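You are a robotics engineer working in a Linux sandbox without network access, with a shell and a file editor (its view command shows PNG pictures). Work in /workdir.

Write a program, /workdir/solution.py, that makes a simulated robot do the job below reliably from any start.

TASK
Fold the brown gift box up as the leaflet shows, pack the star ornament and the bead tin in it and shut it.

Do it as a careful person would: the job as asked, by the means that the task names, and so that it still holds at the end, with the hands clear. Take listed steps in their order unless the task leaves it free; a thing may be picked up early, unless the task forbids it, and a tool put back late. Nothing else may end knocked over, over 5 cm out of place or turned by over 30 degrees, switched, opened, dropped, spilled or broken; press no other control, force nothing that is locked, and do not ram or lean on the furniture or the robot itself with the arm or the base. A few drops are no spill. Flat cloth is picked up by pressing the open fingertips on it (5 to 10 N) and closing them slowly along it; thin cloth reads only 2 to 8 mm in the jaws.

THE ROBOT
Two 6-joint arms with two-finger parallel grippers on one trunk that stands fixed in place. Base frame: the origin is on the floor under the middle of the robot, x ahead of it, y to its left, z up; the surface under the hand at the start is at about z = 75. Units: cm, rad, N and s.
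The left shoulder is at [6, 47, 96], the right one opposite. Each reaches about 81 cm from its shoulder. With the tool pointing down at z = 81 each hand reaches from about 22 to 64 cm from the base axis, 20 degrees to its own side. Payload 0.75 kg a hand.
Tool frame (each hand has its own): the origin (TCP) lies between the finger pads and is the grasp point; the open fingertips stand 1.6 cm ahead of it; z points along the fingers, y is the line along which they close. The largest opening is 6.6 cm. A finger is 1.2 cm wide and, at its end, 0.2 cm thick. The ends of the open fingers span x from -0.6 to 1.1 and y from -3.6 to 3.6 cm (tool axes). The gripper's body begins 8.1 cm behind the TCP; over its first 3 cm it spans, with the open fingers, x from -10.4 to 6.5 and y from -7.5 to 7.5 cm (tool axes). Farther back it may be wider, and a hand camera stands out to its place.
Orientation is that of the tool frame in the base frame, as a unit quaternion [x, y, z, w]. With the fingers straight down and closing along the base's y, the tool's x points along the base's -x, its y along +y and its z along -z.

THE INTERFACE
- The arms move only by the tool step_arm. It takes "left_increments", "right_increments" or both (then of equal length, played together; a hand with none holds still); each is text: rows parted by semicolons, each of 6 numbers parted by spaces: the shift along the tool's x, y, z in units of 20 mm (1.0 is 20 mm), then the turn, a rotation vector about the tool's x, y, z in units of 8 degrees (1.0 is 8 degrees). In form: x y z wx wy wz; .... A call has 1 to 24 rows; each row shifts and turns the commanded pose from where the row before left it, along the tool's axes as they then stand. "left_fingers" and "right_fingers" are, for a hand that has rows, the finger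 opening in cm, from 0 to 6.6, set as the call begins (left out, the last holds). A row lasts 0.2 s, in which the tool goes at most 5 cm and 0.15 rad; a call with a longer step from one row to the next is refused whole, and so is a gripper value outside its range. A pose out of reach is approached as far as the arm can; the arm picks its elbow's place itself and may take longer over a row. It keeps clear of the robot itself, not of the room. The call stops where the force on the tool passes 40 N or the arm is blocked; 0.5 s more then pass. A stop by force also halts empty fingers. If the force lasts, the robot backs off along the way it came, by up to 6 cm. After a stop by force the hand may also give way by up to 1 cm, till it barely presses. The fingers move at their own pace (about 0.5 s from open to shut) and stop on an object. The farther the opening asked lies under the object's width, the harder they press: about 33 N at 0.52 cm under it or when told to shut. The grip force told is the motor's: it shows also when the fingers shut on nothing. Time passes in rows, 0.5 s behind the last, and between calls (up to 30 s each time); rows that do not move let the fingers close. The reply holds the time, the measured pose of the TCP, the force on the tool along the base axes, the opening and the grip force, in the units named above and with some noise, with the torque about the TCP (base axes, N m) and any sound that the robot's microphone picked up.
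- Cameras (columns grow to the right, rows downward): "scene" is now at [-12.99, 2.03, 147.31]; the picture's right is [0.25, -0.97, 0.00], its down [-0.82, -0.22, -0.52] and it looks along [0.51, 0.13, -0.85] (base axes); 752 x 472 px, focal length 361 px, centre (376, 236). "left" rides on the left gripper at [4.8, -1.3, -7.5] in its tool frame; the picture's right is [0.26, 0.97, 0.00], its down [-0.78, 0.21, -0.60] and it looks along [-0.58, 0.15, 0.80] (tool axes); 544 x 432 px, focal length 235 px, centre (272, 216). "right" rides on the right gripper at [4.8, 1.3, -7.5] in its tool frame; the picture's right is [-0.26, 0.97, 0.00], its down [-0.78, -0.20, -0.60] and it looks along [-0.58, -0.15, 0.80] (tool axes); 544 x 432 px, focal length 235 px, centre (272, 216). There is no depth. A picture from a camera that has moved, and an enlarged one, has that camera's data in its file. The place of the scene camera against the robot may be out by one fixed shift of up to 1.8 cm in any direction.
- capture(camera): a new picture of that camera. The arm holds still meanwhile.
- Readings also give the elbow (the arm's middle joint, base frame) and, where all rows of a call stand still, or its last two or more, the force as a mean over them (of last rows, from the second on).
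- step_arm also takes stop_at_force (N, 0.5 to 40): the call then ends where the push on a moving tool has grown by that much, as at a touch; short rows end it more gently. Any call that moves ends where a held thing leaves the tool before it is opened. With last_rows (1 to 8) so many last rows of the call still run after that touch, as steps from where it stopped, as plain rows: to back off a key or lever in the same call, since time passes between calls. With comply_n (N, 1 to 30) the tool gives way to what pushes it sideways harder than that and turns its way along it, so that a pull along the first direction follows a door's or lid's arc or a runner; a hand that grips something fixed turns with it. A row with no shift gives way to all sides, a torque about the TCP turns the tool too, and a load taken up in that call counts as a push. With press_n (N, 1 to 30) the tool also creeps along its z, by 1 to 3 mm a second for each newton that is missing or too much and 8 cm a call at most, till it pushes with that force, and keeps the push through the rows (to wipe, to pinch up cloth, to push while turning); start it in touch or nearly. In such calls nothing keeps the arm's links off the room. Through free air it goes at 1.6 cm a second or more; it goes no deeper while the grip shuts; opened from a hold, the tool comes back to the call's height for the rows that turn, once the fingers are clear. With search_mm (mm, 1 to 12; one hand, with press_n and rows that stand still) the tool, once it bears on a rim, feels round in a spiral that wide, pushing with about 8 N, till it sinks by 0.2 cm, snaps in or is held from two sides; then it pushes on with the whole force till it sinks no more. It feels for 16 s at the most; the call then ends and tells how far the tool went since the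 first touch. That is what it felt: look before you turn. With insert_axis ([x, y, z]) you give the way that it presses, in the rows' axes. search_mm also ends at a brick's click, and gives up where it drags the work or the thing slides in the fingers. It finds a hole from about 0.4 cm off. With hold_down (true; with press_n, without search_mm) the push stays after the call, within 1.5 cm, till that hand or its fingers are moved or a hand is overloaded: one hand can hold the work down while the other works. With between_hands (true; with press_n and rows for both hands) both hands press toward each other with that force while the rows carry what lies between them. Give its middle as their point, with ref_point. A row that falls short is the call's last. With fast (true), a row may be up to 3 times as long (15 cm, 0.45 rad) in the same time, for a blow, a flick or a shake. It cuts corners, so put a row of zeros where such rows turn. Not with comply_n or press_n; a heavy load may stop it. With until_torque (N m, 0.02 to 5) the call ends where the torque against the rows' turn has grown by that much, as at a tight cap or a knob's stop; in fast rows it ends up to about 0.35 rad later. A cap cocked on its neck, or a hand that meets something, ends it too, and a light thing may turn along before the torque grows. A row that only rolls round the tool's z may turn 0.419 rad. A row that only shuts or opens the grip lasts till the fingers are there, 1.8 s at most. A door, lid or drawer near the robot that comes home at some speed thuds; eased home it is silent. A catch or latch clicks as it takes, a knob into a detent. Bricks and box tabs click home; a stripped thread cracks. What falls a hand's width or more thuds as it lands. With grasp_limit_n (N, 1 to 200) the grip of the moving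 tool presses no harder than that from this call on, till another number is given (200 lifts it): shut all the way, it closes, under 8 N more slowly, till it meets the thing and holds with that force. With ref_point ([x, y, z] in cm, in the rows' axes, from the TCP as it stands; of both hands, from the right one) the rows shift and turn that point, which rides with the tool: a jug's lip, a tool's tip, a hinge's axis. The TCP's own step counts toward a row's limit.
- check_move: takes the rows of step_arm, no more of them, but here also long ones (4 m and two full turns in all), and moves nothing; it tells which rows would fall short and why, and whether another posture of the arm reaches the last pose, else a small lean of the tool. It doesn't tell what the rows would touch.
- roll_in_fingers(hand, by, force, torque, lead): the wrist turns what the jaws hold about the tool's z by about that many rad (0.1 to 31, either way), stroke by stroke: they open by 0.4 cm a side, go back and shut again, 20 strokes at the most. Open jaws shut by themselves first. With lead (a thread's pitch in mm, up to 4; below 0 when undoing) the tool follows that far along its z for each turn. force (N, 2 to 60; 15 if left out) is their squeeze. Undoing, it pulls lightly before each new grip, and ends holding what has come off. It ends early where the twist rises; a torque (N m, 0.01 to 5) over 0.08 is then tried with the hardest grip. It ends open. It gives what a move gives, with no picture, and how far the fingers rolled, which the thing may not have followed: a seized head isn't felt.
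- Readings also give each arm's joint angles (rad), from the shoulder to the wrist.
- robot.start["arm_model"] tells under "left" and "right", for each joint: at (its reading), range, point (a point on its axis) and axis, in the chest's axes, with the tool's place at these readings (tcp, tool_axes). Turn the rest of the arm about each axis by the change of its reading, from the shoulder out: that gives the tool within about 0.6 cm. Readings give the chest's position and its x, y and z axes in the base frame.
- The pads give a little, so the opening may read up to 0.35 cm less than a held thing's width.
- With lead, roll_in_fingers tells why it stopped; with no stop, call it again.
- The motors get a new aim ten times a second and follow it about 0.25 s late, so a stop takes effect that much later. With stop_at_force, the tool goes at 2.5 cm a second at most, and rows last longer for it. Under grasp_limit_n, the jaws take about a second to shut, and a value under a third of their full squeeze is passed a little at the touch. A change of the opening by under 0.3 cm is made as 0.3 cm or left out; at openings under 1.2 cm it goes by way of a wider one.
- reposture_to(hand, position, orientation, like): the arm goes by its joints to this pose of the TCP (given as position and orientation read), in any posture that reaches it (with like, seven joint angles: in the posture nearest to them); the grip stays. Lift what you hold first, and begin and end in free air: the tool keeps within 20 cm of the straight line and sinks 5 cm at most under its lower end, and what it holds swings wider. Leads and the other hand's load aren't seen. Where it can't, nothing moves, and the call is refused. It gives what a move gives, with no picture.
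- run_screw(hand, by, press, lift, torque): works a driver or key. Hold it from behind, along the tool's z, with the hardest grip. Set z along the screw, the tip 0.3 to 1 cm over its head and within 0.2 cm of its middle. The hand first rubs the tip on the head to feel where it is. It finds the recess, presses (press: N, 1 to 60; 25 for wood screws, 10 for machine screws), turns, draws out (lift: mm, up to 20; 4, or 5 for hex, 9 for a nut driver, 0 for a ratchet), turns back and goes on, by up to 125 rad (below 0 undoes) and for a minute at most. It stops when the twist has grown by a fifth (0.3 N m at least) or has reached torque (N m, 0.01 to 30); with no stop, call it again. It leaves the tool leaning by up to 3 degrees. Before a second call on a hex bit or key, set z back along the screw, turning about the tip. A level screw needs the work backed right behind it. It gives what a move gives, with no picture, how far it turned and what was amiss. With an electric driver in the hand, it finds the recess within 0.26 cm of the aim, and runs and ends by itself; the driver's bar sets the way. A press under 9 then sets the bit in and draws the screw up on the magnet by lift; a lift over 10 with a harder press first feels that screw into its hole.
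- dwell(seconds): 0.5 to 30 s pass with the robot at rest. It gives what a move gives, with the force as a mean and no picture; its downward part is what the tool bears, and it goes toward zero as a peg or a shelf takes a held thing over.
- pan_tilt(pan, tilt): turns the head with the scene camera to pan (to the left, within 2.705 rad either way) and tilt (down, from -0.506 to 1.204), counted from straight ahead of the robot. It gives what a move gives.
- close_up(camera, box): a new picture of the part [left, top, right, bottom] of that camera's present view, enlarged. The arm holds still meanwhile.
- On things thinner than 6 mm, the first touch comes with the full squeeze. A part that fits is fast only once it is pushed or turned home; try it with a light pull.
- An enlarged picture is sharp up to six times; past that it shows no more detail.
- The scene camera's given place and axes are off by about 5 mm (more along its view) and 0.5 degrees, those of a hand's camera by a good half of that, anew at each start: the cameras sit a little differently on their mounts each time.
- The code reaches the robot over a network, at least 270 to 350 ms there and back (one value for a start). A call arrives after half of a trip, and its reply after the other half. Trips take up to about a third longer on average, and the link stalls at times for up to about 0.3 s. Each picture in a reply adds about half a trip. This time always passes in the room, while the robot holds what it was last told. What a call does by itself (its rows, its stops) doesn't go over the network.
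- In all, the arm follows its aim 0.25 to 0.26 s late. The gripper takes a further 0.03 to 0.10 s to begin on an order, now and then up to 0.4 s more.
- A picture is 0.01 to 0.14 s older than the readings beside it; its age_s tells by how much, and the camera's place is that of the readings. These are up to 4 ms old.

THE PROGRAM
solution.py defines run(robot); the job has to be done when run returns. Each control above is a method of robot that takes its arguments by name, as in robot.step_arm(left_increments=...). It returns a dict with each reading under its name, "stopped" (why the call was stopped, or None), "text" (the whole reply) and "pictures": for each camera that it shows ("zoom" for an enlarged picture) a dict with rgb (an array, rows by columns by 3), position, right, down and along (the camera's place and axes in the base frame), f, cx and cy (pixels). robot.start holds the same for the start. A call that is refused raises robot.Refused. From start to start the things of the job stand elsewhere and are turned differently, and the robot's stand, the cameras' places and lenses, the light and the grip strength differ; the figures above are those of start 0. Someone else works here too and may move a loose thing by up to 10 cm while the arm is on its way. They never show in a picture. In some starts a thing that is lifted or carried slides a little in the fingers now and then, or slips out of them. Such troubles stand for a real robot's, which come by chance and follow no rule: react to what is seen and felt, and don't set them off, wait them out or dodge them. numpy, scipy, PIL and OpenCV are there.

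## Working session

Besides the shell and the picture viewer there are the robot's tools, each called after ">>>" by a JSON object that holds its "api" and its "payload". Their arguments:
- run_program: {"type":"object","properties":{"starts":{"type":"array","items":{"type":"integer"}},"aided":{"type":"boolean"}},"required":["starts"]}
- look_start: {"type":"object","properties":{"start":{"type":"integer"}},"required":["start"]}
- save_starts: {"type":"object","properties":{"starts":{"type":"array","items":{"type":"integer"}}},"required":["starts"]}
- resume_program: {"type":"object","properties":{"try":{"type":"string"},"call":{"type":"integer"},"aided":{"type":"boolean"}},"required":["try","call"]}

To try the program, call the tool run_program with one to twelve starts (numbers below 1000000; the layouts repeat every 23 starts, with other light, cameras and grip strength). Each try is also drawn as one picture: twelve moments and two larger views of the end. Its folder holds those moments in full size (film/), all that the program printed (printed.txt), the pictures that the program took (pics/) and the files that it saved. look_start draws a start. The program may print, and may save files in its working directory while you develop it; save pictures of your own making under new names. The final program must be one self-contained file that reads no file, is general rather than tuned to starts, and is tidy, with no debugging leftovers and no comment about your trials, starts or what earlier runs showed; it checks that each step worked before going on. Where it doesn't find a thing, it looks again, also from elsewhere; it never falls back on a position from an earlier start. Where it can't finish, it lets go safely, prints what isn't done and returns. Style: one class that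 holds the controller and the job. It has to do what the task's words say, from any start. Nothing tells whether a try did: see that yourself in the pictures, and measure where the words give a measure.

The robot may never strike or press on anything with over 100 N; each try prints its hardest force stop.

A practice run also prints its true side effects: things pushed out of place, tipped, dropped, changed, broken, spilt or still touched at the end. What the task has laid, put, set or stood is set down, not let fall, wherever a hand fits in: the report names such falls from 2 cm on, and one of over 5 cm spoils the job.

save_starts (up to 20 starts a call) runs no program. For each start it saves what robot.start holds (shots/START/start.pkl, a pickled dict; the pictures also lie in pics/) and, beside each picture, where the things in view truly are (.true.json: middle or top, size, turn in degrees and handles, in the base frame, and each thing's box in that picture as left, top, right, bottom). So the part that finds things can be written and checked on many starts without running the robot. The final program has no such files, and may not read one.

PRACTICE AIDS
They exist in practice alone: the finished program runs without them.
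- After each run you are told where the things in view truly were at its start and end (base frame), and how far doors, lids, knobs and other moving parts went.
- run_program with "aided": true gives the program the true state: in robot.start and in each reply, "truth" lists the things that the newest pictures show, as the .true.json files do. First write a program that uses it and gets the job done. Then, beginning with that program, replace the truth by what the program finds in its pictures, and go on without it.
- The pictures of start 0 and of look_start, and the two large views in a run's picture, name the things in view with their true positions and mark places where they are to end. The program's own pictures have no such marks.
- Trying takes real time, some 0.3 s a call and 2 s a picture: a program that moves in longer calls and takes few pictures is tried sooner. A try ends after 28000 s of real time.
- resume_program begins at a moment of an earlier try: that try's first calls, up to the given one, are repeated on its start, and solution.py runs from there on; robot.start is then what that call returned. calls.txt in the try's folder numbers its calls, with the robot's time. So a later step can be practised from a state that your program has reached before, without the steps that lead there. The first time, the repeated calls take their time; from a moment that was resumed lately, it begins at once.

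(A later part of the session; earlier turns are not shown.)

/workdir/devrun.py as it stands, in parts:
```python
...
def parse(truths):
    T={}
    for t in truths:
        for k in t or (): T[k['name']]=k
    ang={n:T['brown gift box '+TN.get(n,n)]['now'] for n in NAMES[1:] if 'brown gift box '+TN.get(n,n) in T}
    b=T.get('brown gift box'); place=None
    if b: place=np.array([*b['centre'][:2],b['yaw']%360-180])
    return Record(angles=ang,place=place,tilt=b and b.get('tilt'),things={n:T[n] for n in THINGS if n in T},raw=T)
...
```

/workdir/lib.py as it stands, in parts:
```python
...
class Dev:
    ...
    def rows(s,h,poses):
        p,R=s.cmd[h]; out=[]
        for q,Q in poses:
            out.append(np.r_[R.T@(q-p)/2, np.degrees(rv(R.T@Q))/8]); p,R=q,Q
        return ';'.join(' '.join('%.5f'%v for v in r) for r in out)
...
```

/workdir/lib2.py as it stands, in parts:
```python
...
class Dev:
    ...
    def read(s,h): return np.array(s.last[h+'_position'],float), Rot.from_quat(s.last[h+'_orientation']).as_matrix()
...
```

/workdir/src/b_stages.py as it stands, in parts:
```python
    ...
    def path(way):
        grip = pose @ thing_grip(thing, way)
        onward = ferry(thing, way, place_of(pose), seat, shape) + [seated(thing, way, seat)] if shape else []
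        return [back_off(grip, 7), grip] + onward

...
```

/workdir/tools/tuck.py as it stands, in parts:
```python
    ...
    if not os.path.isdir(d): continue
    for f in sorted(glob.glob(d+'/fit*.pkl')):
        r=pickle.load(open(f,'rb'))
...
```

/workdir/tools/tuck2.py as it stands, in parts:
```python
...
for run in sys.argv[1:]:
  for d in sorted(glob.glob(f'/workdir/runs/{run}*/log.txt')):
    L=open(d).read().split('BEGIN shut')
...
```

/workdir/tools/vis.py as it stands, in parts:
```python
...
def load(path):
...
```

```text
Trying to fold the flap in: the left arm cannot reach that far.
Trying to pack the star ornament: there is no room for the left hand.
Trying to pack the star ornament: there is no room for the left hand.
Trying to pack the star ornament: there is no room for the left hand.
Trying to pack the star ornament: there is no room for the left hand.
Trying to pack the star ornament: there is no room for the left hand.
Trying to pack the star ornament: there is no room for the left hand.
Trying to pack the star ornament: there is no room for the left hand.
Trying to pack the star ornament: there is no room for the left hand.
Not done: pack the star ornament; pack the bead tin; shut the lid
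[636 1393s] END real 1261

start 112: the program ran to its end; ended at 1413 s after 643 calls; force stops 0; side effects: none; picture: runs/082_start112/film.png
truly, at the start (base frame, cm): brown gift box middle [45.8, -7.6, 75.1], turned -180.0 degrees; star ornament middle [43.2, 19.6, 76.4], turned -85.0 degrees; brown gift box inside top [45.8, -7.8, 75.3], turned -180.0 degrees; bead tin middle [52.4, 18.8, 76.4], turned -95.0 degrees; brown gift box right back ear middle [35.6, -18.3, 75.1], turned to 0.0 degrees (shut 90.0, open 0.0); brown gift box right side middle [35.6, -7.7, 75.1], turned to -0.0 degrees (shut 90.0, open 0.0); brown gift box back wall middle [45.8, -18.3, 75.1], turned to -0.0 degrees (shut 90.0, open 0.0); brown gift box right lid wing middle [36.7, -28.9, 75.1], turned to 0.0 degrees (shut 90.0, open 0.0); brown gift box lid middle [45.9, -28.5, 75.1], turned to 0.0 degrees (shut 90.0, open 0.0); brown gift box right front ear middle [35.5, 3.1, 75.1], turned to -0.0 degrees (shut 90.0, open 0.0); brown gift box front wall middle [45.7, 3.1, 75.1], turned to -0.0 degrees (shut 90.0, open 0.0); brown gift box left back ear middle [56.0, -18.2, 75.1], turned to 0.0 degrees (shut 90.0, open 0.0); brown gift box left side middle [56.0, -7.6, 75.1], turned to -0.0 degrees (shut 90.0, open 0.0); brown gift box wall top middle [45.7, 6.0, 75.1], turned to -0.0 degrees (shut 90.0, open 0.0); brown gift box left lid wing middle [55.0, -28.8, 75.1], turned to 0.0 degrees (shut 90.0, open 0.0); brown gift box lid flap middle [45.9, -38.3, 75.1], turned to 0.0 degrees (shut 90.0, open 0.0)
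truly, at the end (base frame, cm): brown gift box middle [40.4, -1.4, 75.1], turned -178.0 degrees; brown gift box inside top [40.4, -1.5, 75.3], turned -178.0 degrees; paint dabber middle [39.0, -44.5, 78.9], turned 90.0 degrees; folded yellow t-shirt middle [40.0, 36.5, 78.1], turned -89.0 degrees; folded red t-shirt middle [41.0, 36.9, 76.0], turned -91.0 degrees; orange beaker middle [49.0, -46.0, 77.3], turned 90.0 degrees; ornament board middle [47.7, 19.0, 75.3], turned -95.0 degrees; brown gift box back wall middle [40.6, -9.6, 77.7], turned to 87.5 degrees (shut 90.0, open 0.0)
truly, parts that move: brown gift box right back ear turns from 90 (shut) to 0 (open) degrees: 0 at the start, -1.1 to 147.4 on the way, 89.4 at the end; brown gift box right side turns from 90 (shut) to 0 (open) degrees: -0 at the start, -0 to 135.2 on the way, 89.3 at the end; brown gift box back wall turns from 90 (shut) to 0 (open) degrees: -0 at the start, -1.4 to 90.5 on the way, 87.5 at the end; brown gift box right lid wing turns from 90 (shut) to 0 (open) degrees: 0 at the start, 0 to 153 on the way, 90.5 at the end; brown gift box lid turns from 90 (shut) to 0 (open) degrees: 0 at the start, -0.9 to 92.5 on the way, 92.5 at the end; brown gift box right front ear turns from 90 (shut) to 0 (open) degrees: -0 at the start, -1.1 to 148.1 on the way, 89.6 at the end; brown gift box front wall turns from 90 (shut) to 0 (open) degrees: -0 at the start, -0.6 to 90.7 on the way, 89.4 at the end; brown gift box left back ear turns from 90 (shut) to 0 (open) degrees: 0 at the start, -0.6 to 146.8 on the way, 89.5 at the end
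The box is folded, packed and shut.
[643 1412s] END real 1259

start 113: the program ran to its end; ended at 1440 s after 658 calls; force stops 0; side effects: none; picture: runs/082_start113/film.png
truly, at the start (base frame, cm): brown gift box middle [44.9, -3.4, 75.1], turned -162.0 degrees; star ornament middle [42.8, 23.0, 76.4], turned -79.0 degrees; brown gift box inside top [45.0, -3.6, 75.3], turned -162.0 degrees; bead tin middle [52.1, 23.2, 76.4], turned -89.0 degrees; folded yellow t-shirt middle [40.0, 41.5, 78.1], turned -89.0 degrees; ornament board middle [47.6, 23.1, 75.3], turned -89.0 degrees; folded red t-shirt middle [41.0, 42.0, 76.0], turned -91.0 degrees; brown gift box inner wall middle [39.8, 12.2, 75.1], turned to 0.0 degrees (shut 90.0, open 0.0); brown gift box wall top middle [40.7, 9.5, 75.1], turned to -0.0 degrees (shut 90.0, open 0.0); brown gift box right side middle [35.2, -6.6, 75.1], turned to -0.0 degrees (shut 90.0, open 0.0); brown gift box right front ear middle [31.9, 3.7, 75.1], turned to -0.0 degrees (shut 90.0, open 0.0); brown gift box left front ear middle [51.3, 10.0, 75.1], turned to -0.0 degrees (shut 90.0, open 0.0); brown gift box front wall middle [41.6, 6.8, 75.1], turned to -0.0 degrees (shut 90.0, open 0.0); brown gift box right back ear middle [38.5, -16.7, 75.1], turned to 0.0 degrees (shut 90.0, open 0.0); blue t-shirt middle [65.6, 45.0, 77.8], its own corners (two of the hem, then the upper outer ends) [[63.8, 38.7, 75.2], [72.5, 41.6, 75.2], [75.2, 44.6, 75.1], [57.4, 40.6, 75.1]], the middle of its top edge [67.7, 55.0, 75.2], 20% lying open; brown gift box back wall middle [48.2, -13.6, 75.1], turned to -0.0 degrees (shut 90.0, open 0.0)
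truly, at the end (base frame, cm): brown gift box middle [36.4, 3.1, 75.1], turned -171.0 degrees; brown gift box inside top [36.5, 2.9, 75.3], turned -171.0 degrees; paint dabber middle [39.0, -39.5, 78.9], turned 90.0 degrees; folded yellow t-shirt middle [40.0, 41.5, 78.1], turned -89.0 degrees; folded red t-shirt middle [41.0, 42.0, 76.0], turned -91.0 degrees; orange beaker middle [49.0, -41.0, 77.3], turned 90.0 degrees; brown gift box wall top middle [35.2, 10.9, 80.2], turned to 91.9 degrees (shut 90.0, open 0.0); ornament board middle [47.6, 23.2, 75.3], turned -89.0 degrees; brown gift box front wall middle [35.1, 11.2, 77.7], turned to 89.4 degrees (shut 90.0, open 0.0); brown gift box inner wall middle [35.2, 10.5, 77.7], turned to 87.3 degrees (shut 90.0, open 0.0); brown gift box lid flap middle [35.3, 10.0, 77.9], turned to 86.5 degrees (shut 90.0, open 0.0)
truly, parts that move: brown gift box inner wall turns from 90 (shut) to 0 (open) degrees: 0 at the start, 0 to 133.4 on the way, 87.3 at the end; brown gift box wall top turns from 90 (shut) to 0 (open) degrees: -0 at the start, -0.1 to 93 on the way, 91.9 at the end; brown gift box right side turns from 90 (shut) to 0 (open) degrees: -0 at the start, -0 to 138.8 on the way, 90.5 at the end; brown gift box right front ear turns from 90 (shut) to 0 (open) degrees: -0 at the start, -5.9 to 147.3 on the way, 89.6 at the end; brown gift box left front ear turns from 90 (shut) to 0 (open) degrees: -0 at the start, -0.2 to 146.4 on the way, 89.6 at the end; brown gift box front wall turns from 90 (shut) to 0 (open) degrees: -0 at the start, -1.9 to 90.6 on the way, 89.4 at the end; brown gift box right back ear turns from 90 (shut) to 0 (open) degrees: 0 at the start, -6 to 146.9 on the way, 89.5 at the end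; brown gift box back wall turns from 90 (shut) to 0 (open) degrees: -0 at the start, -2 to 90.5 on the way, 87.6 at the end
The box is folded, packed and shut.
[658 1439s] END real 1242

start 114: the program ran to its end; ended at 706 s after 322 calls; force stops 0; side effects: none; picture: runs/082_start114/film.png
truly, at the start (base frame, cm): brown gift box middle [43.1, -4.7, 75.1], turned -145.0 degrees; star ornament middle [42.8, 23.8, 76.4], turned -95.0 degrees; brown gift box inside top [43.2, -4.8, 75.3], turned -145.0 degrees; bead tin middle [51.8, 21.5, 76.4], turned -105.0 degrees; brown gift box inner wall middle [33.6, 8.7, 75.1], turned to 0.0 degrees (shut 90.0, open 0.0); brown gift box wall top middle [35.2, 6.4, 75.1], turned to -0.0 degrees (shut 90.0, open 0.0); brown gift box front wall middle [36.9, 4.0, 75.1], turned to -0.0 degrees (shut 90.0, open 0.0); brown gift box right side middle [34.7, -10.6, 75.1], turned to -0.0 degrees (shut 90.0, open 0.0); brown gift box right front ear middle [28.5, -1.8, 75.1], turned to -0.0 degrees (shut 90.0, open 0.0); brown gift box left front ear middle [45.2, 10.0, 75.1], turned to -0.0 degrees (shut 90.0, open 0.0); ornament board middle [47.4, 22.7, 75.3], turned -105.0 degrees; brown gift box right back ear middle [40.9, -19.3, 75.1], turned to 0.0 degrees (shut 90.0, open 0.0); brown gift box left side middle [51.4, 1.2, 75.1], turned to -0.0 degrees (shut 90.0, open 0.0); folded yellow t-shirt middle [40.0, 41.5, 78.1], turned -89.0 degrees; brown gift box back wall middle [49.3, -13.5, 75.1], turned to -0.0 degrees (shut 90.0, open 0.0); folded red t-shirt middle [41.0, 41.9, 76.0], turned -91.0 degrees
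truly, at the end (base frame, cm): brown gift box middle [34.9, -0.8, 75.2], turned -171.0 degrees; star ornament middle [42.8, 24.0, 76.4], turned -95.0 degrees; brown gift box inside top [35.0, -1.0, 75.3], turned -171.0 degrees; bead tin middle [51.8, 21.6, 76.4], turned -106.0 degrees; folded yellow t-shirt middle [40.0, 41.5, 78.1], turned -89.0 degrees; paint dabber middle [39.0, -39.5, 78.9], turned 90.0 degrees; folded red t-shirt middle [41.0, 41.9, 76.0], turned -91.0 degrees; brown gift box lid flap middle [39.5, -31.1, 75.2], turned to 0.0 degrees (shut 90.0, open 0.0); brown gift box right lid wing middle [29.0, -23.2, 75.2], turned to 1.1 degrees (shut 90.0, open 0.0); orange beaker middle [49.0, -41.0, 77.3], turned 90.0 degrees; brown gift box lid middle [38.0, -21.5, 75.1], turned to -0.0 degrees (shut 90.0, open 0.0); brown gift box inner wall middle [32.5, 15.5, 75.1], turned to 0.1 degrees (shut 90.0, open 0.0); brown gift box right back ear middle [30.7, -9.8, 78.3], turned to 81.4 degrees (shut 90.0, open 0.0); ornament board middle [47.4, 22.8, 75.3], turned -106.0 degrees; brown gift box left lid wing middle [47.1, -20.5, 75.2], turned to 0.8 degrees (shut 90.0, open 0.0); brown gift box wall top middle [32.9, 12.7, 75.2], turned to 0.2 degrees (shut 90.0, open 0.0)
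truly, parts that move: brown gift box inner wall turns from 90 (shut) to 0 (open) degrees: 0 at the start, 0 to 1.7 on the way, 0.1 at the end; brown gift box wall top turns from 90 (shut) to 0 (open) degrees: -0 at the start, -0.2 to 0.7 on the way, 0.2 at the end; brown gift box front wall turns from 90 (shut) to 0 (open) degrees: -0 at the start, -3.4 to 0.7 on the way, -0.4 at the end; brown gift box right side turns from 90 (shut) to 0 (open) degrees: -0 at the start, -0 to 136.3 on the way, 76.3 at the end; brown gift box right front ear turns from 90 (shut) to 0 (open) degrees: -0 at the start, -2.3 to -0 on the way, -1 at the end; brown gift box left front ear turns from 90 (shut) to 0 (open) degrees: -0 at the start, -3.4 to 0.5 on the way, -1 at the end; brown gift box right back ear turns from 90 (shut) to 0 (open) degrees: 0 at the start, -2.4 to 139.2 on the way, 81.4 at the end; brown gift box left side turns from 90 (shut) to 0 (open) degrees: -0 at the start, -0 to 137.1 on the way, 67.4 at the end
Trying to fold the right side up: the box has moved.
Trying to fold the right side up: the finger has missed the edge.
Trying to fold the left back ear in: the right jaws hold 0.0 cm.
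Trying to fold the left back ear in: the right jaws hold 0.0 cm.
Trying to fold the left back ear in: the right jaws hold 0.0 cm.
Trying to fold the left back ear in: the right jaws hold 0.0 cm.
Not done: fold the left back ear in; loosen the inner wall; fold the right front ear in; fold the left front ear in; fold the front up and roll it in; fold the right back ear clear of the back; fold the left back ear clear of the back; fold the back up; fold the right wing in; fold the left wing in; fold the flap in; pack the star ornament; pack the bead tin; shut the lid
[322 706s] END real 699
```

```bash
cd /workdir; for s in 97 100 111 109 94 96; do echo "=== $s"; awk '/BEGIN roll/{p=1} /GOAL fold the (back|right back ear|left back ear)/{if(p)exit} p' runs/082_start$s/log.txt | grep -v "^.*  move" | cut -c1-200 | tail -9; done; grep -c click runs/082_start*/log.txt
```

```text
=== 97
[356 841s] BEGIN roll [37.6  2.4 22.6] cost 2.2 ['left 5 10 0', 'right 0 180', 'right -6 7.5 20 225 45 0']
[360 856s] fit 44 rs 0s true [37.8  2.3 22. ] perr [-0.2  0.1  0.6]  | 
[369 872s] fit 45 l 0s true [37.8  2.3 22. ] perr [-0.2  0.1  0.4]  | Rs=92(+2) Rb=85(+3) Ls=92(+1)
[385 903s] fit 46 r 0s true [37.7  2.3 22. ] perr [-0.3  0.1  0.6]  | front=91(-1) top=51(+4) inner=124(-3) Rs=92(+1) Rf=90(-3) Ls=92(+1) Lf=90(-4)
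[392 914s] TEXT heard: click, click
[402 935s] fit 47 slr 38s true [37.3  2.5 22. ] perr [-0.2  0.1  0.7]  | front=90(-1) Rs=88(-1) Rb=86(+2) Ls=89(+2) Lb=86(+1)
=== 100
[391 898s] BEGIN roll [35.7 -1.8  8.3] cost 2.0 ['left 5 10 0', 'right 0 180', 'right -6 7.5 4 225 135 0']
[394 911s] fit 50 rs 0s true [35.8 -1.8  8. ] perr [-0.1  0.   0.2]  | 
[404 928s] fit 51 l 0s true [35.8 -1.8  8. ] perr [-0.1 -0.   0.1]  | Rs=92(+2) Ls=92(-0) Lf=88(-3)
[423 963s] fit 52 r 0s true [35.8 -1.8  8. ] perr [-0.1 -0.1  0.2]  | front=91(-1) top=55(-1) inner=122(+1) Rs=92(-0) Rf=90(-3) Ls=92(-0) Lf=90(-5)
[428 971s] TEXT heard: click, click
[440 996s] fit 53 slr 35s true [35.8 -1.7  8. ] perr [-0.2  0.  -0. ]  | front=90(-0) Rs=89(-0) Rf=90(-3) Rb=85(+0) Ls=89(+1) Lf=90(-3) Lb=86(-0)
=== 111
[339 777s] BEGIN roll [36.9  2.6 14.7] cost 2.2 ['left 5 10 0', 'right 0 180', 'right -6 7.5 20 225 45 0']
[343 792s] fit 42 rs 0s true [36.8  2.3 14. ] perr [0.1 0.3 0.7]  | 
[354 812s] fit 43 l 0s true [36.8  2.3 14. ] perr [0.1 0.4 0.7]  | Rs=91(+2) Rb=85(+3) Ls=92(+0) Lf=88(-3) Lb=82(+3)
[363 829s] TEXT stopped in row 3 (left hand): the held thing left the tool; the commanded pose is now the measured one
[371 844s] fit 44 r 0s true [36.7  2.5 13. ] perr [0.1 0.3 1.3] TILT1 | front=91(-3) top=58(-3) inner=122(+0) Rs=92(-0) Rf=90(-3) Ls=92(-4) Lf=90(-4)
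[376 853s] TEXT heard: click, click
[386 874s] fit 45 slr 22s true [36.6  2.6 14. ] perr [ 0.   0.3 -0.2]  | front=90(-0) Rs=89(-1) Rf=90(-3) Rb=87(+0) Ls=91(+1) Lf=90(-3) Lb=85(-0)
=== 109
[344 796s] BEGIN roll [37.5 -4.2 22.9] cost 2.0 ['left 5 10 0', 'right 0 180', 'right -6 7.5 4 180 135 180']
[347 808s] fit 44 rs 0s true [38.  -4.2 23. ] perr [-0.5  0.  -0.1]  | 
[357 827s] fit 45 l 0s true [38.  -4.2 23. ] perr [-0.6  0.2 -0.2]  | Rs=91(+3) Ls=92(+0) Lf=88(-4)
[366 843s] TEXT stopped in row 3 (left hand): the held thing left the tool; the commanded pose is now the measured one
[368 846s] TEXT stopped in row 4 (left hand): the held thing left the tool; the commanded pose is now the measured one
[369 848s] TEXT stopped in row 1 (left hand): the held thing left the tool; the commanded pose is now the measured one
[376 859s] fit 46 r 0s true [37.9 -4.  23. ] perr [-0.6  0.   0.1] TILT1 | front=91(-0) top=58(-3) inner=122(-2) Rs=92(+0) Rf=90(-4) Ls=92(-2) Lf=90(-5)
[383 869s] TEXT heard: click, click
[393 891s] fit 47 slr 42s true [38. -4. 23.] perr [-0.6  0.  -0.1]  | front=89(-0) Rs=91(-0) Rf=90(-3) Rb=87(+1) Ls=89(+1) Lf=90(-5) Lb=87(+0)
=== 94
[399 926s] BEGIN roll [38.1 -8.8 38. ] cost 2.3 ['left 2.5 30 0', 'right 0 180', 'right -6 7.5 4 180 45 0']
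[402 938s] fit 50 rs 0s true [38.5 -8.6 38. ] perr [-0.5 -0.2  0. ]  | inner=38(+8)
[411 956s] fit 51 l 0s true [38.4 -8.6 38. ] perr [-0.3 -0.2 -0.3]  | Rs=92(+1) Rf=89(-5) Rb=84(+3) Ls=90(+0) Lf=87(-3)
[427 988s] fit 52 r 0s true [38.5 -8.9 38. ] perr [-0.4 -0.1  0.1] TILT1 | front=91(-1) top=58(-3) inner=121(+1) Rs=92(+3) Rf=90(-6) Ls=90(-1) Lf=90(-6)
[435 1004s] TEXT heard: click, click
[447 1027s] fit 53 slr 41s true [38.5 -8.9 38. ] perr [-0.4 -0.2 -0.4]  | front=90(-1) Rs=92(-0) Rf=90(-6) Rb=86(+2) Ls=90(+2) Lf=90(-6) Lb=86(+1)
=== 96
[363 865s] BEGIN roll [37.4 -5.4 30.8] cost 1.8 ['left 2.5 20 0', 'right 0 180', 'right -6 7.5 4 180 45 0']
[366 878s] fit 46 rs 0s true [37.5 -5.3 31. ] perr [-0.1 -0.1 -0.2]  | inner=43(+7)
[375 895s] fit 47 l 0s true [37.5 -5.3 31. ] perr [-0.  -0.2 -0.3]  | Rs=92(+0) Rf=88(-7) Rb=85(+3) Ls=92(+2) Lf=88(-5)
[383 910s] TEXT stopped in row 3 (left hand): the held thing left the tool; the commanded pose is now the measured one
[393 928s] fit 48 r 0s true [37.6 -5.6 30. ] perr [-0.  -0.1  0.8] TILT1 | front=91(-3) top=56(-1) inner=123(+2) Rs=92(+0) Rf=90(-8) Ls=92(-3) Lf=90(-7)
[398 936s] TEXT heard: click, click
[409 958s] fit 49 slr 42s true [37.6 -5.6 31. ] perr [-0.1 -0.1 -0.2]  | front=90(-1) Rs=91(-1) Rf=90(-6) Rb=86(+3) Ls=91(+2) Lf=90(-6) Lb=86(+0)
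runs/082_start100/log.txt:1
runs/082_start103/log.txt:1
runs/082_start104/log.txt:1
runs/082_start109/log.txt:1
runs/082_start111/log.txt:1
runs/082_start112/log.txt:1
runs/082_start113/log.txt:1
runs/082_start114/log.txt:0
runs/082_start94/log.txt:1
runs/082_start95/log.txt:1
runs/082_start96/log.txt:1
runs/082_start97/log.txt:1
```

```bash
cd /workdir && cat > tools/top.py <<'EOF'
import sys,glob,pickle,re; sys.path.insert(0,'/workdir')
from devrun import *
for run in sys.argv[1:]:
  for d in sorted(glob.glob(f'/workdir/runs/{run}*')):
    if not os.path.isdir(d): continue
    out=[]; on=False; last=None
    for f in sorted(glob.glob(d+'/fit*.pkl')):
        r=pickle.load(open(f,'rb')); on|=r['step']=='roll'
        if on:
            T=parse([v['truth'] for v in r['views']]); a=T.angles
            if 'top' in a:
                s='%s'%r['step'].replace('wing ','').replace(' ','')[:6]; v=round(a['top'])
                if last is None or abs(v-last)>=2: out.append('%s#%s:%d'%(s,f[-6:-4],v)); last=v
    print(d[-12:],' '.join(out))
EOF
python tools/top.py 082 079; for s in 97 100 111; do echo "=== $s"; awk '/fit .* r 0s .*top=/{p=1} /slr/{if(p)exit} p' runs/082_start$s/log.txt | cut -c1-220 | tail -9; done
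```

```text
082_start100 roll#51:4 roll#52:55 roll#53:80 back#55:78 back#57:76 rightw#60:74 leftwi#65:71 flap#67:73 flap#68:52 seatst#69:41
082_start103 roll#45:16 roll#46:58 roll#47:92 earaga#52:90 earaga#54:88 back#59:85 leftwi#65:82 seatst#72:80 shut#76:94
082_start104 roll#51:2 roll#52:44 roll#53:90 roll#55:88 earaga#58:86 back#62:82 rightw#67:79 leftwi#72:77 flap#77:75 shut#83:89
082_start109 roll#45:5 roll#46:58 roll#47:90 back#49:86 rightw#54:83 leftwi#60:80 shut#69:91 flap#73:89 flap#77:86 flap#79:84 flap#83:81 flap#87:78
082_start111 roll#43:4 roll#44:58 roll#45:82 back#47:78 back#49:76 rightw#52:74 leftwi#57:71 flap#60:55 flap#61:41
082_start112 roll#43:1 roll#44:53 roll#45:90 back#47:87 rightw#50:85 rightw#55:82 flap#61:79 shut#67:90
082_start113 roll#45:9 roll#46:57 roll#47:92 back#49:89 rightw#52:87 rightw#57:84 flap#63:81 shut#69:92
082_start114 
/082_start94 roll#51:16 roll#52:58 roll#53:92 back#55:90 rightw#58:88 leftwi#63:86 flap#66:84 shut#72:90
/082_start95 roll#48:9 roll#49:57 roll#50:93 back#52:91 back#54:89 rightw#57:87 flap#63:84 shut#69:94
/082_start96 roll#47:14 roll#48:56 roll#49:93 back#51:90 rightw#54:88 leftwi#59:85 shut#68:90
/082_start97 roll#45:9 roll#46:51 roll#47:79 back#49:76 back#51:74 leftwi#57:72 flap#62:54
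/079_start69 roll#45:13 roll#46:58 roll#47:92 back#49:90 rightw#52:88 rightw#54:86 leftwi#60:84 flap#63:82 shut#69:91
/079_start70 roll#42:15 roll#43:57 roll#45:36 roll#49:12 roll#57:58 roll#58:92 back#60:89 rightw#65:87 rightw#68:85 flap#74:82 shut#80:94
/079_start72 roll#46:9 roll#47:58 roll#48:93 back#50:90 rightw#55:87 leftwi#60:85 flap#64:82 seatst#68:79 shut#72:90
/079_start75 roll#43:1 roll#44:48 roll#45:93 back#47:90 rightw#51:88 rightw#55:85 leftwi#60:82 flap#65:80 shut#71:93
/079_start76 roll#63:12 roll#64:58 roll#65:92 back#67:90 back#69:88 rightw#72:86 leftwi#77:84 flap#80:82 flap#82:80 shut#88:90
/079_start79 roll#43:17 roll#44:57 roll#45:93 earaga#48:91 earaga#51:89 back#53:87 rightw#58:84 flap#64:81 shut#70:92
/079_start82 roll#49:11 roll#50:58 roll#51:92 back#53:89 back#55:87 rightw#61:84 flap#67:82 seatbe#73:80 shut#75:90
/079_start83 roll#43:16 roll#44:59 roll#45:93 back#47:90 rightw#52:87 leftwi#58:84 shut#67:93
/079_start84 roll#45:16 roll#46:58 roll#47:92 earaga#50:90 earaga#52:87 back#57:83 rightw#62:81 flap#68:78 shut#74:92
/079_start85 roll#49:15 roll#50:57 roll#51:92 back#53:90 back#55:88 rightw#58:86 leftwi#64:83 flap#67:80 shut#77:90
=== 97
[319 754s] fit 39 r 0s true [37.7  2.4 22. ] perr [-0.2  0.1  0.4]  | front=-0(+0) top=19(+0) inner=87(+0)
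[321 757s]   move l op 0.20/21 r16.0 tip [ 0.14 13.    3.46] miss [ 0.2 -0.   0. ] F [-1  4  5] r op 0.00/16 r-14.2 tip [ 0.05 -3.42  1.12] miss [0.  0.1 0. ] F [ 5  3 -2]
[322 759s]   move l op 0.20/21 r16.0 tip [ 0.15 13.    3.46] miss [ 0.2 -0.   0. ] F [1 3 4] r op 0.00/17 r-13.9 tip [-0.09 -3.59  0.28] miss [-0.1 -0.1 -0. ] F [-3 -1 13]
[323 761s]   move l op 0.20/21 r15.3 tip [ 0.14 10.76  7.83] miss [ 0.1 -0.2  0.2] F [-1  6 -2] r op 0.00/17 r-13.9 tip [-0.07 -3.59  0.28] miss [-0.1 -0.1 -0. ] F [-4  0 12]
[325 768s]   move l op 0.20/21 r-10.1 tip [ 0.19 14.    5.83] miss [0.2 0.1 0.1] F [ 2 -6 -2] r op 0.00/16 r-13.9 tip [-0.07 -3.59  0.28] miss [-0.1 -0.1 -0. ] F [-2  0 13]
=== 100
[359 819s] fit 45 r 0s true [35.8 -1.6  8. ] perr [-0.2 -0.1 -0. ]  | front=-0(+0) top=12(+7) inner=95(-8)
[361 821s]   move l op 0.19/26 r16.6 tip [ 0.13 13.04  3.31] miss [ 0.2  0.3 -0.1] F [-1  4  5] r op 0.00/20 r-14.0 tip [ 0.09 -3.48  0.99] miss [ 0.1  0.  -0.1] F [0 0 1]
[362 823s]   move l op 0.19/26 r16.6 tip [ 0.13 13.04  3.32] miss [ 0.2  0.3 -0.1] F [-1  3  5] r op 0.00/20 r-14.2 tip [ 0.14 -3.48  0.29] miss [ 0.1  0.  -0. ] F [3 2 9]
[363 825s]   move l op 0.19/26 r15.9 tip [ 0.11 10.91  7.73] miss [ 0.1 -0.1  0.1] F [-3  6 -2] r op 0.00/21 r-14.2 tip [ 0.14 -3.49  0.29] miss [ 0.1  0.  -0. ] F [ 1  1 12]
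[365 831s]   move l op 0.19/26 r-9.4 tip [ 0.16 14.03  5.65] miss [ 0.2  0.1 -0.1] F [ 3 -5 -2] r op 0.00/20 r-14.2 tip [ 0.12 -3.51  0.28] miss [ 0.1 -0.  -0. ] F [ 1  1 12]
=== 111
[303 694s] fit 37 r 0s true [36.8  2.4 15. ] perr [ 0.2  0.3 -0.3]  | front=-0(-0) top=13(+6) inner=93(-6)
[305 696s]   move l op 0.20/29 r16.3 tip [ 0.04 12.92  3.29] miss [ 0.2  0.1 -0.2] F [-1  2  3] r op 0.00/22 r-14.1 tip [ 0.22 -3.38  1.23] miss [0.2 0.1 0.1] F [ 0  0 -2]
[306 698s]   move l op 0.20/28 r16.3 tip [ 0.04 12.92  3.29] miss [ 0.2  0.1 -0.2] F [-1  3  4] r op 0.00/22 r-14.1 tip [ 0.09 -3.51  1.04] miss [ 0.1 -0.  -0.1] F [ 5  3 -2]
[307 699s]   move l op 0.20/28 r16.3 tip [ 0.05 12.92  3.29] miss [ 0.2  0.1 -0.2] F [0 2 3] r op 0.00/22 r-14.1 tip [ 0.1  -3.6   0.39] miss [ 0.1 -0.1  0.1] F [ 0 -1 12]
[308 701s]   move l op 0.20/28 r15.6 tip [ 0.12 10.76  7.73] miss [ 0.1 -0.2  0.1] F [-1  6 -3] r op 0.00/22 r-14.1 tip [ 0.1  -3.62  0.39] miss [ 0.1 -0.1  0.1] F [-1  0 12]
[310 708s]   move l op 0.20/28 r-9.6 tip [ 0.11 13.81  5.78] miss [ 0.1 -0.1  0. ] F [ 2 -5 -2] r op 0.00/22 r-14.0 tip [ 0.1  -3.61  0.38] miss [ 0.1 -0.1  0.1] F [-2 -2 12]
```

```bash
cd /workdir && for s in 97 100 111 109 94 112; do echo "=== $s"; awk '/BEGIN roll/{q=1} q&&/fit .* r 0s .*top=/{p=1} /slr/{if(p)exit} p' runs/082_start$s/log.txt | cut -c1-220 | tail -7; done; grep -h "BEGIN roll" runs/082*/log.txt runs/079*/log.txt | cut -d'[' -f4
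```

```text
=== 97
[390 910s]   move l op 0.84/15 r-0.4 tip [4.97 7.82 2.91] miss [-0.2  0.   0.5] F [ 0 -1  1] r op 0.00/16 r-0.5 tip [-5.86  7.34  5.29] miss [ 0.1 -0.2 -0.1] F [ 2  0 16]
[391 912s]   move l op 0.82/15 r-0.9 tip [4.95 7.81 2.89] miss [ 0.2  0.2 -0.1] F [2 0 7] r op 0.00/17 r-0.5 tip [-5.85  7.25  5.23] miss [ 0.2 -0.3 -0.2] F [ 2  2 14]
[392 914s] TEXT heard: click, click
[392 914s]   move l op 0.89/9 r0.0 tip [4.48 8.15 1.43] miss [-0.3  0.5 -1.2] F [ 2 -3 12] r op 0.00/17 r-0.4 tip [-6.36  6.7   3.89] miss [-0.4 -0.8 -1.5] F [ 3  1 12]
[393 916s]   move l op 0.90/9 r-0.3 tip [4.46 8.14 1.43] miss [-0. -0.  0.] F [ 1 -1  4] r op 0.00/16 r-0.4 tip [-6.36  6.69  3.88] miss [-0.4 -0.8 -1.5] F [ 4  1 11]
[394 917s]   move l op 2.50/1 r0.0 tip [4.26 8.28 1.23] miss [-0.2  0.1 -0.2] F [-1 -2  2] r op 0.00/16 r-0.5 tip [-6.37  6.68  3.83] miss [-0.4 -0.8 -1.6] F [ 4  1 12]
[395 920s]   move l op 2.50/0 r0.1 tip [4.14 8.29 1.21] miss [-0.3  0.1 -0.2] F [ 0 -1  3] r op 0.00/17 r-0.1 tip [-6.45  6.63  3.78] miss [-0.4 -0.9 -1.6] F [ 3  2 21]
=== 100
[426 967s]   move l op 0.80/19 r-0.1 tip [5.13 7.75 3.15] miss [ 0.1 -0.2  0.7] F [ 0 -1  1] r op 0.00/10 r-3.6 tip [-6.12  7.12  5.48] miss [-0.1 -0.4  0.1] F [-2 -2 14]
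[427 969s]   move l op 0.80/19 r0.5 tip [5.15 7.76 3.13] miss [ 0.   0.2 -0.1] F [-2  4  7] r op 0.00/10 r-3.5 tip [-6.11  7.09  5.46] miss [-0.1 -0.4  0.1] F [-2 -3 15]
[428 971s] TEXT heard: click, click
[428 971s]   move l op 0.87/12 r1.4 tip [5.07 7.87 1.81] miss [-0.1  0.3 -1. ] F [ 0  1 17] r op 0.00/9 r-1.9 tip [-6.3   6.36  3.8 ] miss [-0.3 -1.1 -1.6] F [ 3  3 11]
[429 973s]   move l op 0.87/12 r2.4 tip [5.06 7.87 1.81] miss [-0.  0.  0.] F [-6  9  4] r op 0.00/10 r-1.9 tip [-6.31  6.34  3.79] miss [-0.3 -1.2 -1.6] F [ 0  3 10]
[430 976s]   move l op 2.47/0 r2.6 tip [4.94 7.93 1.84] miss [-0.1  0.1  0. ] F [-3  3  0] r op 0.00/10 r-1.8 tip [-6.3   6.29  3.7 ] miss [-0.3 -1.2 -1.7] F [2 2 8]
[431 978s]   move l op 2.47/0 r2.6 tip [4.92 7.92 1.85] miss [-0.1  0.   0. ] F [-2  2  0] r op 0.00/9 r-1.5 tip [-6.19  6.16  3.47] miss [-0.2 -1.3 -1.9] F [ 2  2 20]
=== 111
[374 849s]   move l op 0.78/28 r-0.4 tip [5.05 7.85 2.97] miss [0.1 0.  0.5] F [0 0 1] r op 0.00/12 r-0.5 tip [-6.08  7.31  5.29] miss [-0.1 -0.2 -0.1] F [ 2 -1 16]
[375 851s]   move l op 0.86/10 r-0.7 tip [5.05 7.84 2.94] miss [ 0.1  0.3 -0.1] F [-1  2  6] r op 0.00/11 r-0.4 tip [-6.06  7.29  5.25] miss [-0.1 -0.2 -0.1] F [ 1  1 14]
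[376 853s] TEXT heard: click, click
[376 853s]   move l op 0.90/12 r-0.5 tip [4.95 7.89 1.65] miss [-0.   0.3 -1. ] F [ 2 -3 13] r op 0.00/11 r-0.6 tip [-6.33  6.81  4.09] miss [-0.3 -0.7 -1.3] F [ 4  2 14]
[377 854s]   move l op 0.90/12 r-0.6 tip [4.95 7.9  1.65] miss [ 0.  0. -0.] F [ 1 -3  9] r op 0.00/11 r-0.6 tip [-6.33  6.8   4.08] miss [-0.3 -0.7 -1.3] F [ 3  2 13]
[378 856s]   move l op 2.50/0 r-0.6 tip [4.9  7.92 1.67] miss [-0.1  0.   0. ] F [-1  2  0] r op 0.00/11 r-0.6 tip [-6.35  6.79  4.02] miss [-0.4 -0.7 -1.4] F [ 3  2 13]
[379 859s]   move l op 2.46/0 r-0.6 tip [4.88 7.9  1.68] miss [-0.1  0.   0. ] F [-1  2  0] r op 0.00/11 r-0.3 tip [-6.36  6.75  3.98] miss [-0.4 -0.8 -1.4] F [ 3  3 23]
=== 109
[381 865s]   move l op 0.78/33 r-0.1 tip [5.18 7.76 2.74] miss [ 0.1 -0.   0.3] F [ 0 -2  1] r op 0.00/4 r-2.8 tip [-6.04  7.53  5.7 ] miss [-0.   0.   0.3] F [-1 -1 17]
[382 867s]   move l op 0.83/12 r-0.6 tip [5.18 7.73 2.7 ] miss [ 0.1 -0.1 -0.1] F [ 1 -2  7] r op 0.00/4 r-2.7 tip [-6.03  7.48  5.68] miss [-0.  -0.   0.3] F [-2  0 16]
[383 869s] TEXT heard: click, click
[383 869s]   move l op 0.86/15 r-0.7 tip [5.17 7.74 2.11] miss [ 0.1 -0.1 -0.3] F [ 2 -5 19] r op 0.00/4 r-2.7 tip [-5.99  7.38  5.44] miss [ 0.  -0.1  0. ] F [ 2  2 21]
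[384 870s]   move l op 0.86/16 r-0.6 tip [5.17 7.75 2.13] miss [0. 0. 0.] F [ 1 -3  9] r op 0.00/4 r-2.7 tip [-5.99  7.38  5.43] miss [ 0.  -0.1  0. ] F [ 2  1 21]
[385 872s]   move l op 2.48/0 r-0.4 tip [5.12 7.96 1.81] miss [-0.1  0.2 -0.3] F [-1  1  3] r op 0.00/4 r-2.7 tip [-6.    7.35  5.43] miss [-0.  -0.2  0. ] F [ 1  1 22]
[386 874s]   move l op 2.48/0 r-0.4 tip [5.07 7.97 1.78] miss [-0.1  0.2 -0.3] F [-1  2  3] r op 0.00/4 r-2.6 tip [-6.02  7.31  5.34] miss [-0.  -0.2 -0.1] F [ 3  3 29]
=== 94
[433 999s]   move l op 0.88/13 r0.4 tip [2.2  7.86 1.49] miss [ 0.   0.2 -0.5] F [ 1  5 21] r op 0.00/26 r-2.9 tip [-6.01  7.34  5.53] miss [-0.  -0.2  0.1] F [ 2  1 28]
[434 1002s]   move l op 0.86/12 r0.1 tip [2.18 7.83 1.44] miss [-0.   0.2 -0.3] F [ 0 10 24] r op 0.00/26 r-2.9 tip [-6.    7.31  5.47] miss [ 0.  -0.2  0.1] F [ 1  0 30]
[435 1004s] TEXT heard: click, click
[435 1004s]   move l op 0.86/12 r-0.1 tip [2.17 7.82 1.42] miss [-0.   0.1 -0. ] F [ 1  6 26] r op 0.00/26 r-2.9 tip [-6.    7.3   5.45] miss [-0.  -0.2  0.1] F [ 3  0 34]
[436 1005s]   move l op 0.88/13 r-0.1 tip [2.18 7.81 1.41] miss [ 0. -0. -0.] F [0 9 5] r op 0.00/26 r-2.9 tip [-6.02  7.3   5.44] miss [-0.  -0.2  0. ] F [ 2  1 37]
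[437 1007s]   move l op 2.46/0 r0.2 tip [1.72 7.95 1.12] miss [-0.4  0.1 -0.3] F [-1  7  1] r op 0.00/26 r-2.7 tip [-6.04  7.24  5.36] miss [-0.  -0.3 -0. ] F [ 3  1 29]
[438 1009s]   move l op 2.46/0 r0.2 tip [1.7  7.94 1.12] miss [-0.5  0.1 -0.3] F [0 7 1] r op 0.00/26 r-2.7 tip [-6.05  7.22  5.34] miss [-0.1 -0.3 -0.1] F [ 1  0 27]
=== 112
[370 834s]   move l op 0.78/29 r-0.7 tip [5.3  7.8  3.27] miss [ 0.2 -0.2  0.8] F [ 0 -2  0] r op 0.00/3 r-2.5 tip [-6.04  7.48  5.56] miss [-0.  -0.   0.2] F [ 0  0 16]
[371 836s]   move l op 0.86/8 r-0.7 tip [5.34 7.73 3.23] miss [ 0.1  0.3 -0.1] F [-1  3  6] r op 0.00/4 r-2.3 tip [-6.02  7.35  5.55] miss [-0.  -0.1  0.2] F [-2  0 18]
[372 838s] TEXT heard: click, click
[372 838s]   move l op 0.90/11 r-0.4 tip [5.3  7.71 2.21] miss [ 0.1  0.2 -0.7] F [ 1 -2 16] r op 0.00/3 r-2.1 tip [-5.97  7.22  5.33] miss [ 0.  -0.3 -0.1] F [ 1  2 21]
[373 839s]   move l op 0.90/11 r-0.2 tip [5.28 7.71 2.2 ] miss [-0. -0. -0.] F [-1  3  6] r op 0.00/3 r-2.1 tip [-5.98  7.21  5.33] miss [ 0.  -0.3 -0.1] F [ 1  1 20]
[374 841s]   move l op 2.50/0 r-0.4 tip [5.3  7.61 2.13] miss [ 0.  -0.1 -0.1] F [-1  0  2] r op 0.00/4 r-2.1 tip [-5.97  7.2   5.33] miss [ 0.  -0.3 -0.1] F [ 1  1 21]
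[375 843s]   move l op 2.50/0 r-0.4 tip [5.25 7.6  2.09] miss [-0.  -0.1 -0.1] F [-1  0  2] r op 0.00/4 r-2.5 tip [-5.98  7.19  5.2 ] miss [ 0.  -0.3 -0.2] F [ 3  4 34]
'left 5 10 0', 'right 0 180', 'right -6 7.5 4 225 135 0']
'left 0 -40 180', 'right 0 180', 'right 6 7.5 4 0 135 0']
'left 5 10 0', 'right 0 180', 'right -6 7.5 20 225 45 0']
'left 5 10 0', 'right 0 180', 'right -6 7.5 4 180 135 180']
'left 5 10 0', 'right 0 180', 'right -6 7.5 20 225 45 0']
'left 5 10 0', 'right 0 180', 'right -6 7.5 4 180 135 180']
'left 5 10 0', 'right 0 180', 'right -6 7.5 4 180 135 180']
'left 2.5 30 0', 'right 0 180', 'right -6 7.5 4 180 45 0']
'left 0 -40 180', 'right 0 180', 'right 6 7.5 4 315 135 0']
'left 2.5 20 0', 'right 0 180', 'right -6 7.5 4 180 45 0']
'left 5 10 0', 'right 0 180', 'right -6 7.5 20 225 45 0']
'left 2.5 20 0', 'right 0 180', 'right -6 7.5 4 180 45 0']
'left 2.5 30 0', 'right 0 180', 'right -6 7.5 4 180 45 0']
'left 0 -40 180', 'right 0 180', 'right 6 7.5 20 270 45 0']
'left 0 -40 180', 'right 0 180', 'right 6 7.5 4 225 135 0']
'left 0 -40 180', 'right 0 180', 'right 6 7.5 4 270 135 0']
'left 5 10 0', 'right 0 180', 'right -6 7.5 4 225 135 180']
'left 5 10 0', 'right 0 180', 'right -4 7.5 20 180 45 0']
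'left 5 0 0', 'right 10 180', 'right -6 7.5 20 180 135 0']
'left 0 -40 180', 'right 0 180', 'right 6 7.5 4 315 135 0']
'left 0 -40 180', 'right 0 180', 'right 6 7.5 4 315 135 0']
'left 2.5 30 0', 'right 0 180', 'right -6 7.5 4 180 45 0']
'left 2.5 30 0', 'right 0 180', 'right -6 7.5 4 180 45 0']
```

```bash
cd /workdir && cat > tools/press.py <<'EOF'
import sys,glob,re
for run in sys.argv[1:]:
  for d in sorted(glob.glob(f'/workdir/runs/{run}*/log.txt')):
    for part in open(d).read().split('BEGIN roll')[1:]:
      part=part.split('GOAL')[0]; way=part.split('\n')[0].split("'")[5]; rows=[]
      for l in part.split('\n'):
        m=re.findall(r'(\w) op ([\d.]+)/\d+ r([-\d.]+) tip \[(.*?)\] miss \[(.*?)\] F \[(.*?)\]',l)
        f=lambda s:[float(x) for x in s.split()]
        if 'click' in l: rows.append('CLICK')
        if len(m)==2 and float(m[1][1])<.1 and f(m[1][5])[2]>7: rows.append('%.2f,%.2f'%tuple(f(m[1][3])[1:]))
      if 'CLICK' in rows: k=rows.index('CLICK'); rows=rows[:1]+rows[2:k+2]+rows[-1:]
      print(d[14:26],way[6:],' '.join(rows))
EOF
python tools/press.py 082 079 077
```

```text
082_start100 -6 7.5 4 225 135 0 7.12,5.48 CLICK 6.36,3.80 6.16,3.47
082_start103 6 7.5 4 0 135 0 7.67,5.81 CLICK 7.52,5.51 7.39,5.40
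082_start104 -6 7.5 20 225 45 0 7.58,5.56 CLICK 7.41,5.23 7.34,5.17
082_start109 -6 7.5 4 180 135 180 7.53,5.70 CLICK 7.38,5.44 7.31,5.34
082_start111 -6 7.5 20 225 45 0 7.31,5.29 CLICK 6.81,4.09 6.75,3.98
082_start112 -6 7.5 4 180 135 180 7.48,5.56 CLICK 7.22,5.33 7.19,5.20
082_start113 -6 7.5 4 180 135 180 7.58,5.65 CLICK 7.37,5.38 7.27,5.27
082_start94/ -6 7.5 4 180 45 0 7.47,5.67 7.34,5.58 7.34,5.53 7.31,5.47 CLICK 7.30,5.45 7.22,5.34
082_start95/ 6 7.5 4 315 135 0 7.22,5.37 CLICK 7.06,5.07 6.97,4.92
082_start96/ -6 7.5 4 180 45 0 7.40,5.52 CLICK 7.15,5.21 7.13,5.11
082_start97/ -6 7.5 20 225 45 0 7.34,5.29 CLICK 6.70,3.89 6.63,3.78
079_start69/ -6 7.5 4 180 45 0 7.15,5.49 CLICK 7.05,5.18 7.01,5.08
079_start70/ -6 7.5 4 180 45 0 7.33,5.47 7.24,5.39 7.20,5.34 7.16,5.30 7.13,5.28 CLICK CLICK
079_start70/ 6 7.5 20 270 45 0 
079_start70/ 6 7.5 4 225 135 0 7.45,5.60 CLICK 7.21,5.29 7.16,5.23
079_start72/ 6 7.5 4 270 135 0 7.45,5.44 CLICK 7.24,5.10 7.22,5.03
079_start75/ -6 7.5 4 225 135 180 7.23,5.36 7.04,5.26 CLICK 6.98,4.94 6.98,4.95
079_start76/ -4 7.5 20 180 45 0 7.28,5.20 CLICK 7.18,4.94 7.11,4.81
079_start79/ -6 7.5 20 180 135 0 7.61,5.85 CLICK 7.39,5.54 7.30,5.49
079_start82/ 6 7.5 4 315 135 0 7.52,5.58 CLICK 7.42,5.30 7.36,5.24
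079_start83/ 6 7.5 4 315 135 0 7.45,5.66 CLICK 7.32,5.36 7.25,5.26
079_start84/ -6 7.5 4 180 45 0 7.47,5.60 CLICK 7.46,5.37 7.28,5.23
079_start85/ -6 7.5 4 180 45 0 7.57,5.56 CLICK 7.38,5.28 7.29,5.18
077_start47/ -6 7.5 4 180 45 0 7.40,5.51 CLICK 7.26,5.29 7.21,5.20
077_start49/ -6 7.5 4 180 45 0 7.32,5.44 CLICK 7.12,5.19 7.13,5.15
077_start55/ -6 7.5 20 180 135 0 7.54,5.65 CLICK 7.38,5.44 7.34,5.40
077_start57/ 6 7.5 46 315 45 0 7.43,5.60 6.84,4.74 6.83,4.73 6.84,4.72 6.84,4.71 CLICK CLICK
077_start57/ 6 7.5 46 315 90 180 7.44,5.44 CLICK 7.41,5.26 7.37,5.17
077_start59/ 6 7.5 4 315 135 0 7.55,5.55 CLICK 7.42,5.28 7.31,5.21
077_start61/ -6 7.5 4 180 45 0 7.46,5.72 7.40,5.70 7.37,5.69 7.35,5.68 7.33,5.67 CLICK CLICK
077_start61/ -6 7.5 20 135 45 0 6.82,5.80
077_start61/ 6 7.5 20 270 45 0 
077_start61/ 4 7.5 46 315 45 0 7.98,6.17
077_start61/ 4 7.5 46 315 90 180 6.93,6.02
077_start61/ 4 7.5 46 315 90 180 6.84,5.94
077_start64/ -6 7.5 20 180 135 0 7.54,5.70 7.52,5.59 CLICK 7.31,5.37 7.30,5.37
```

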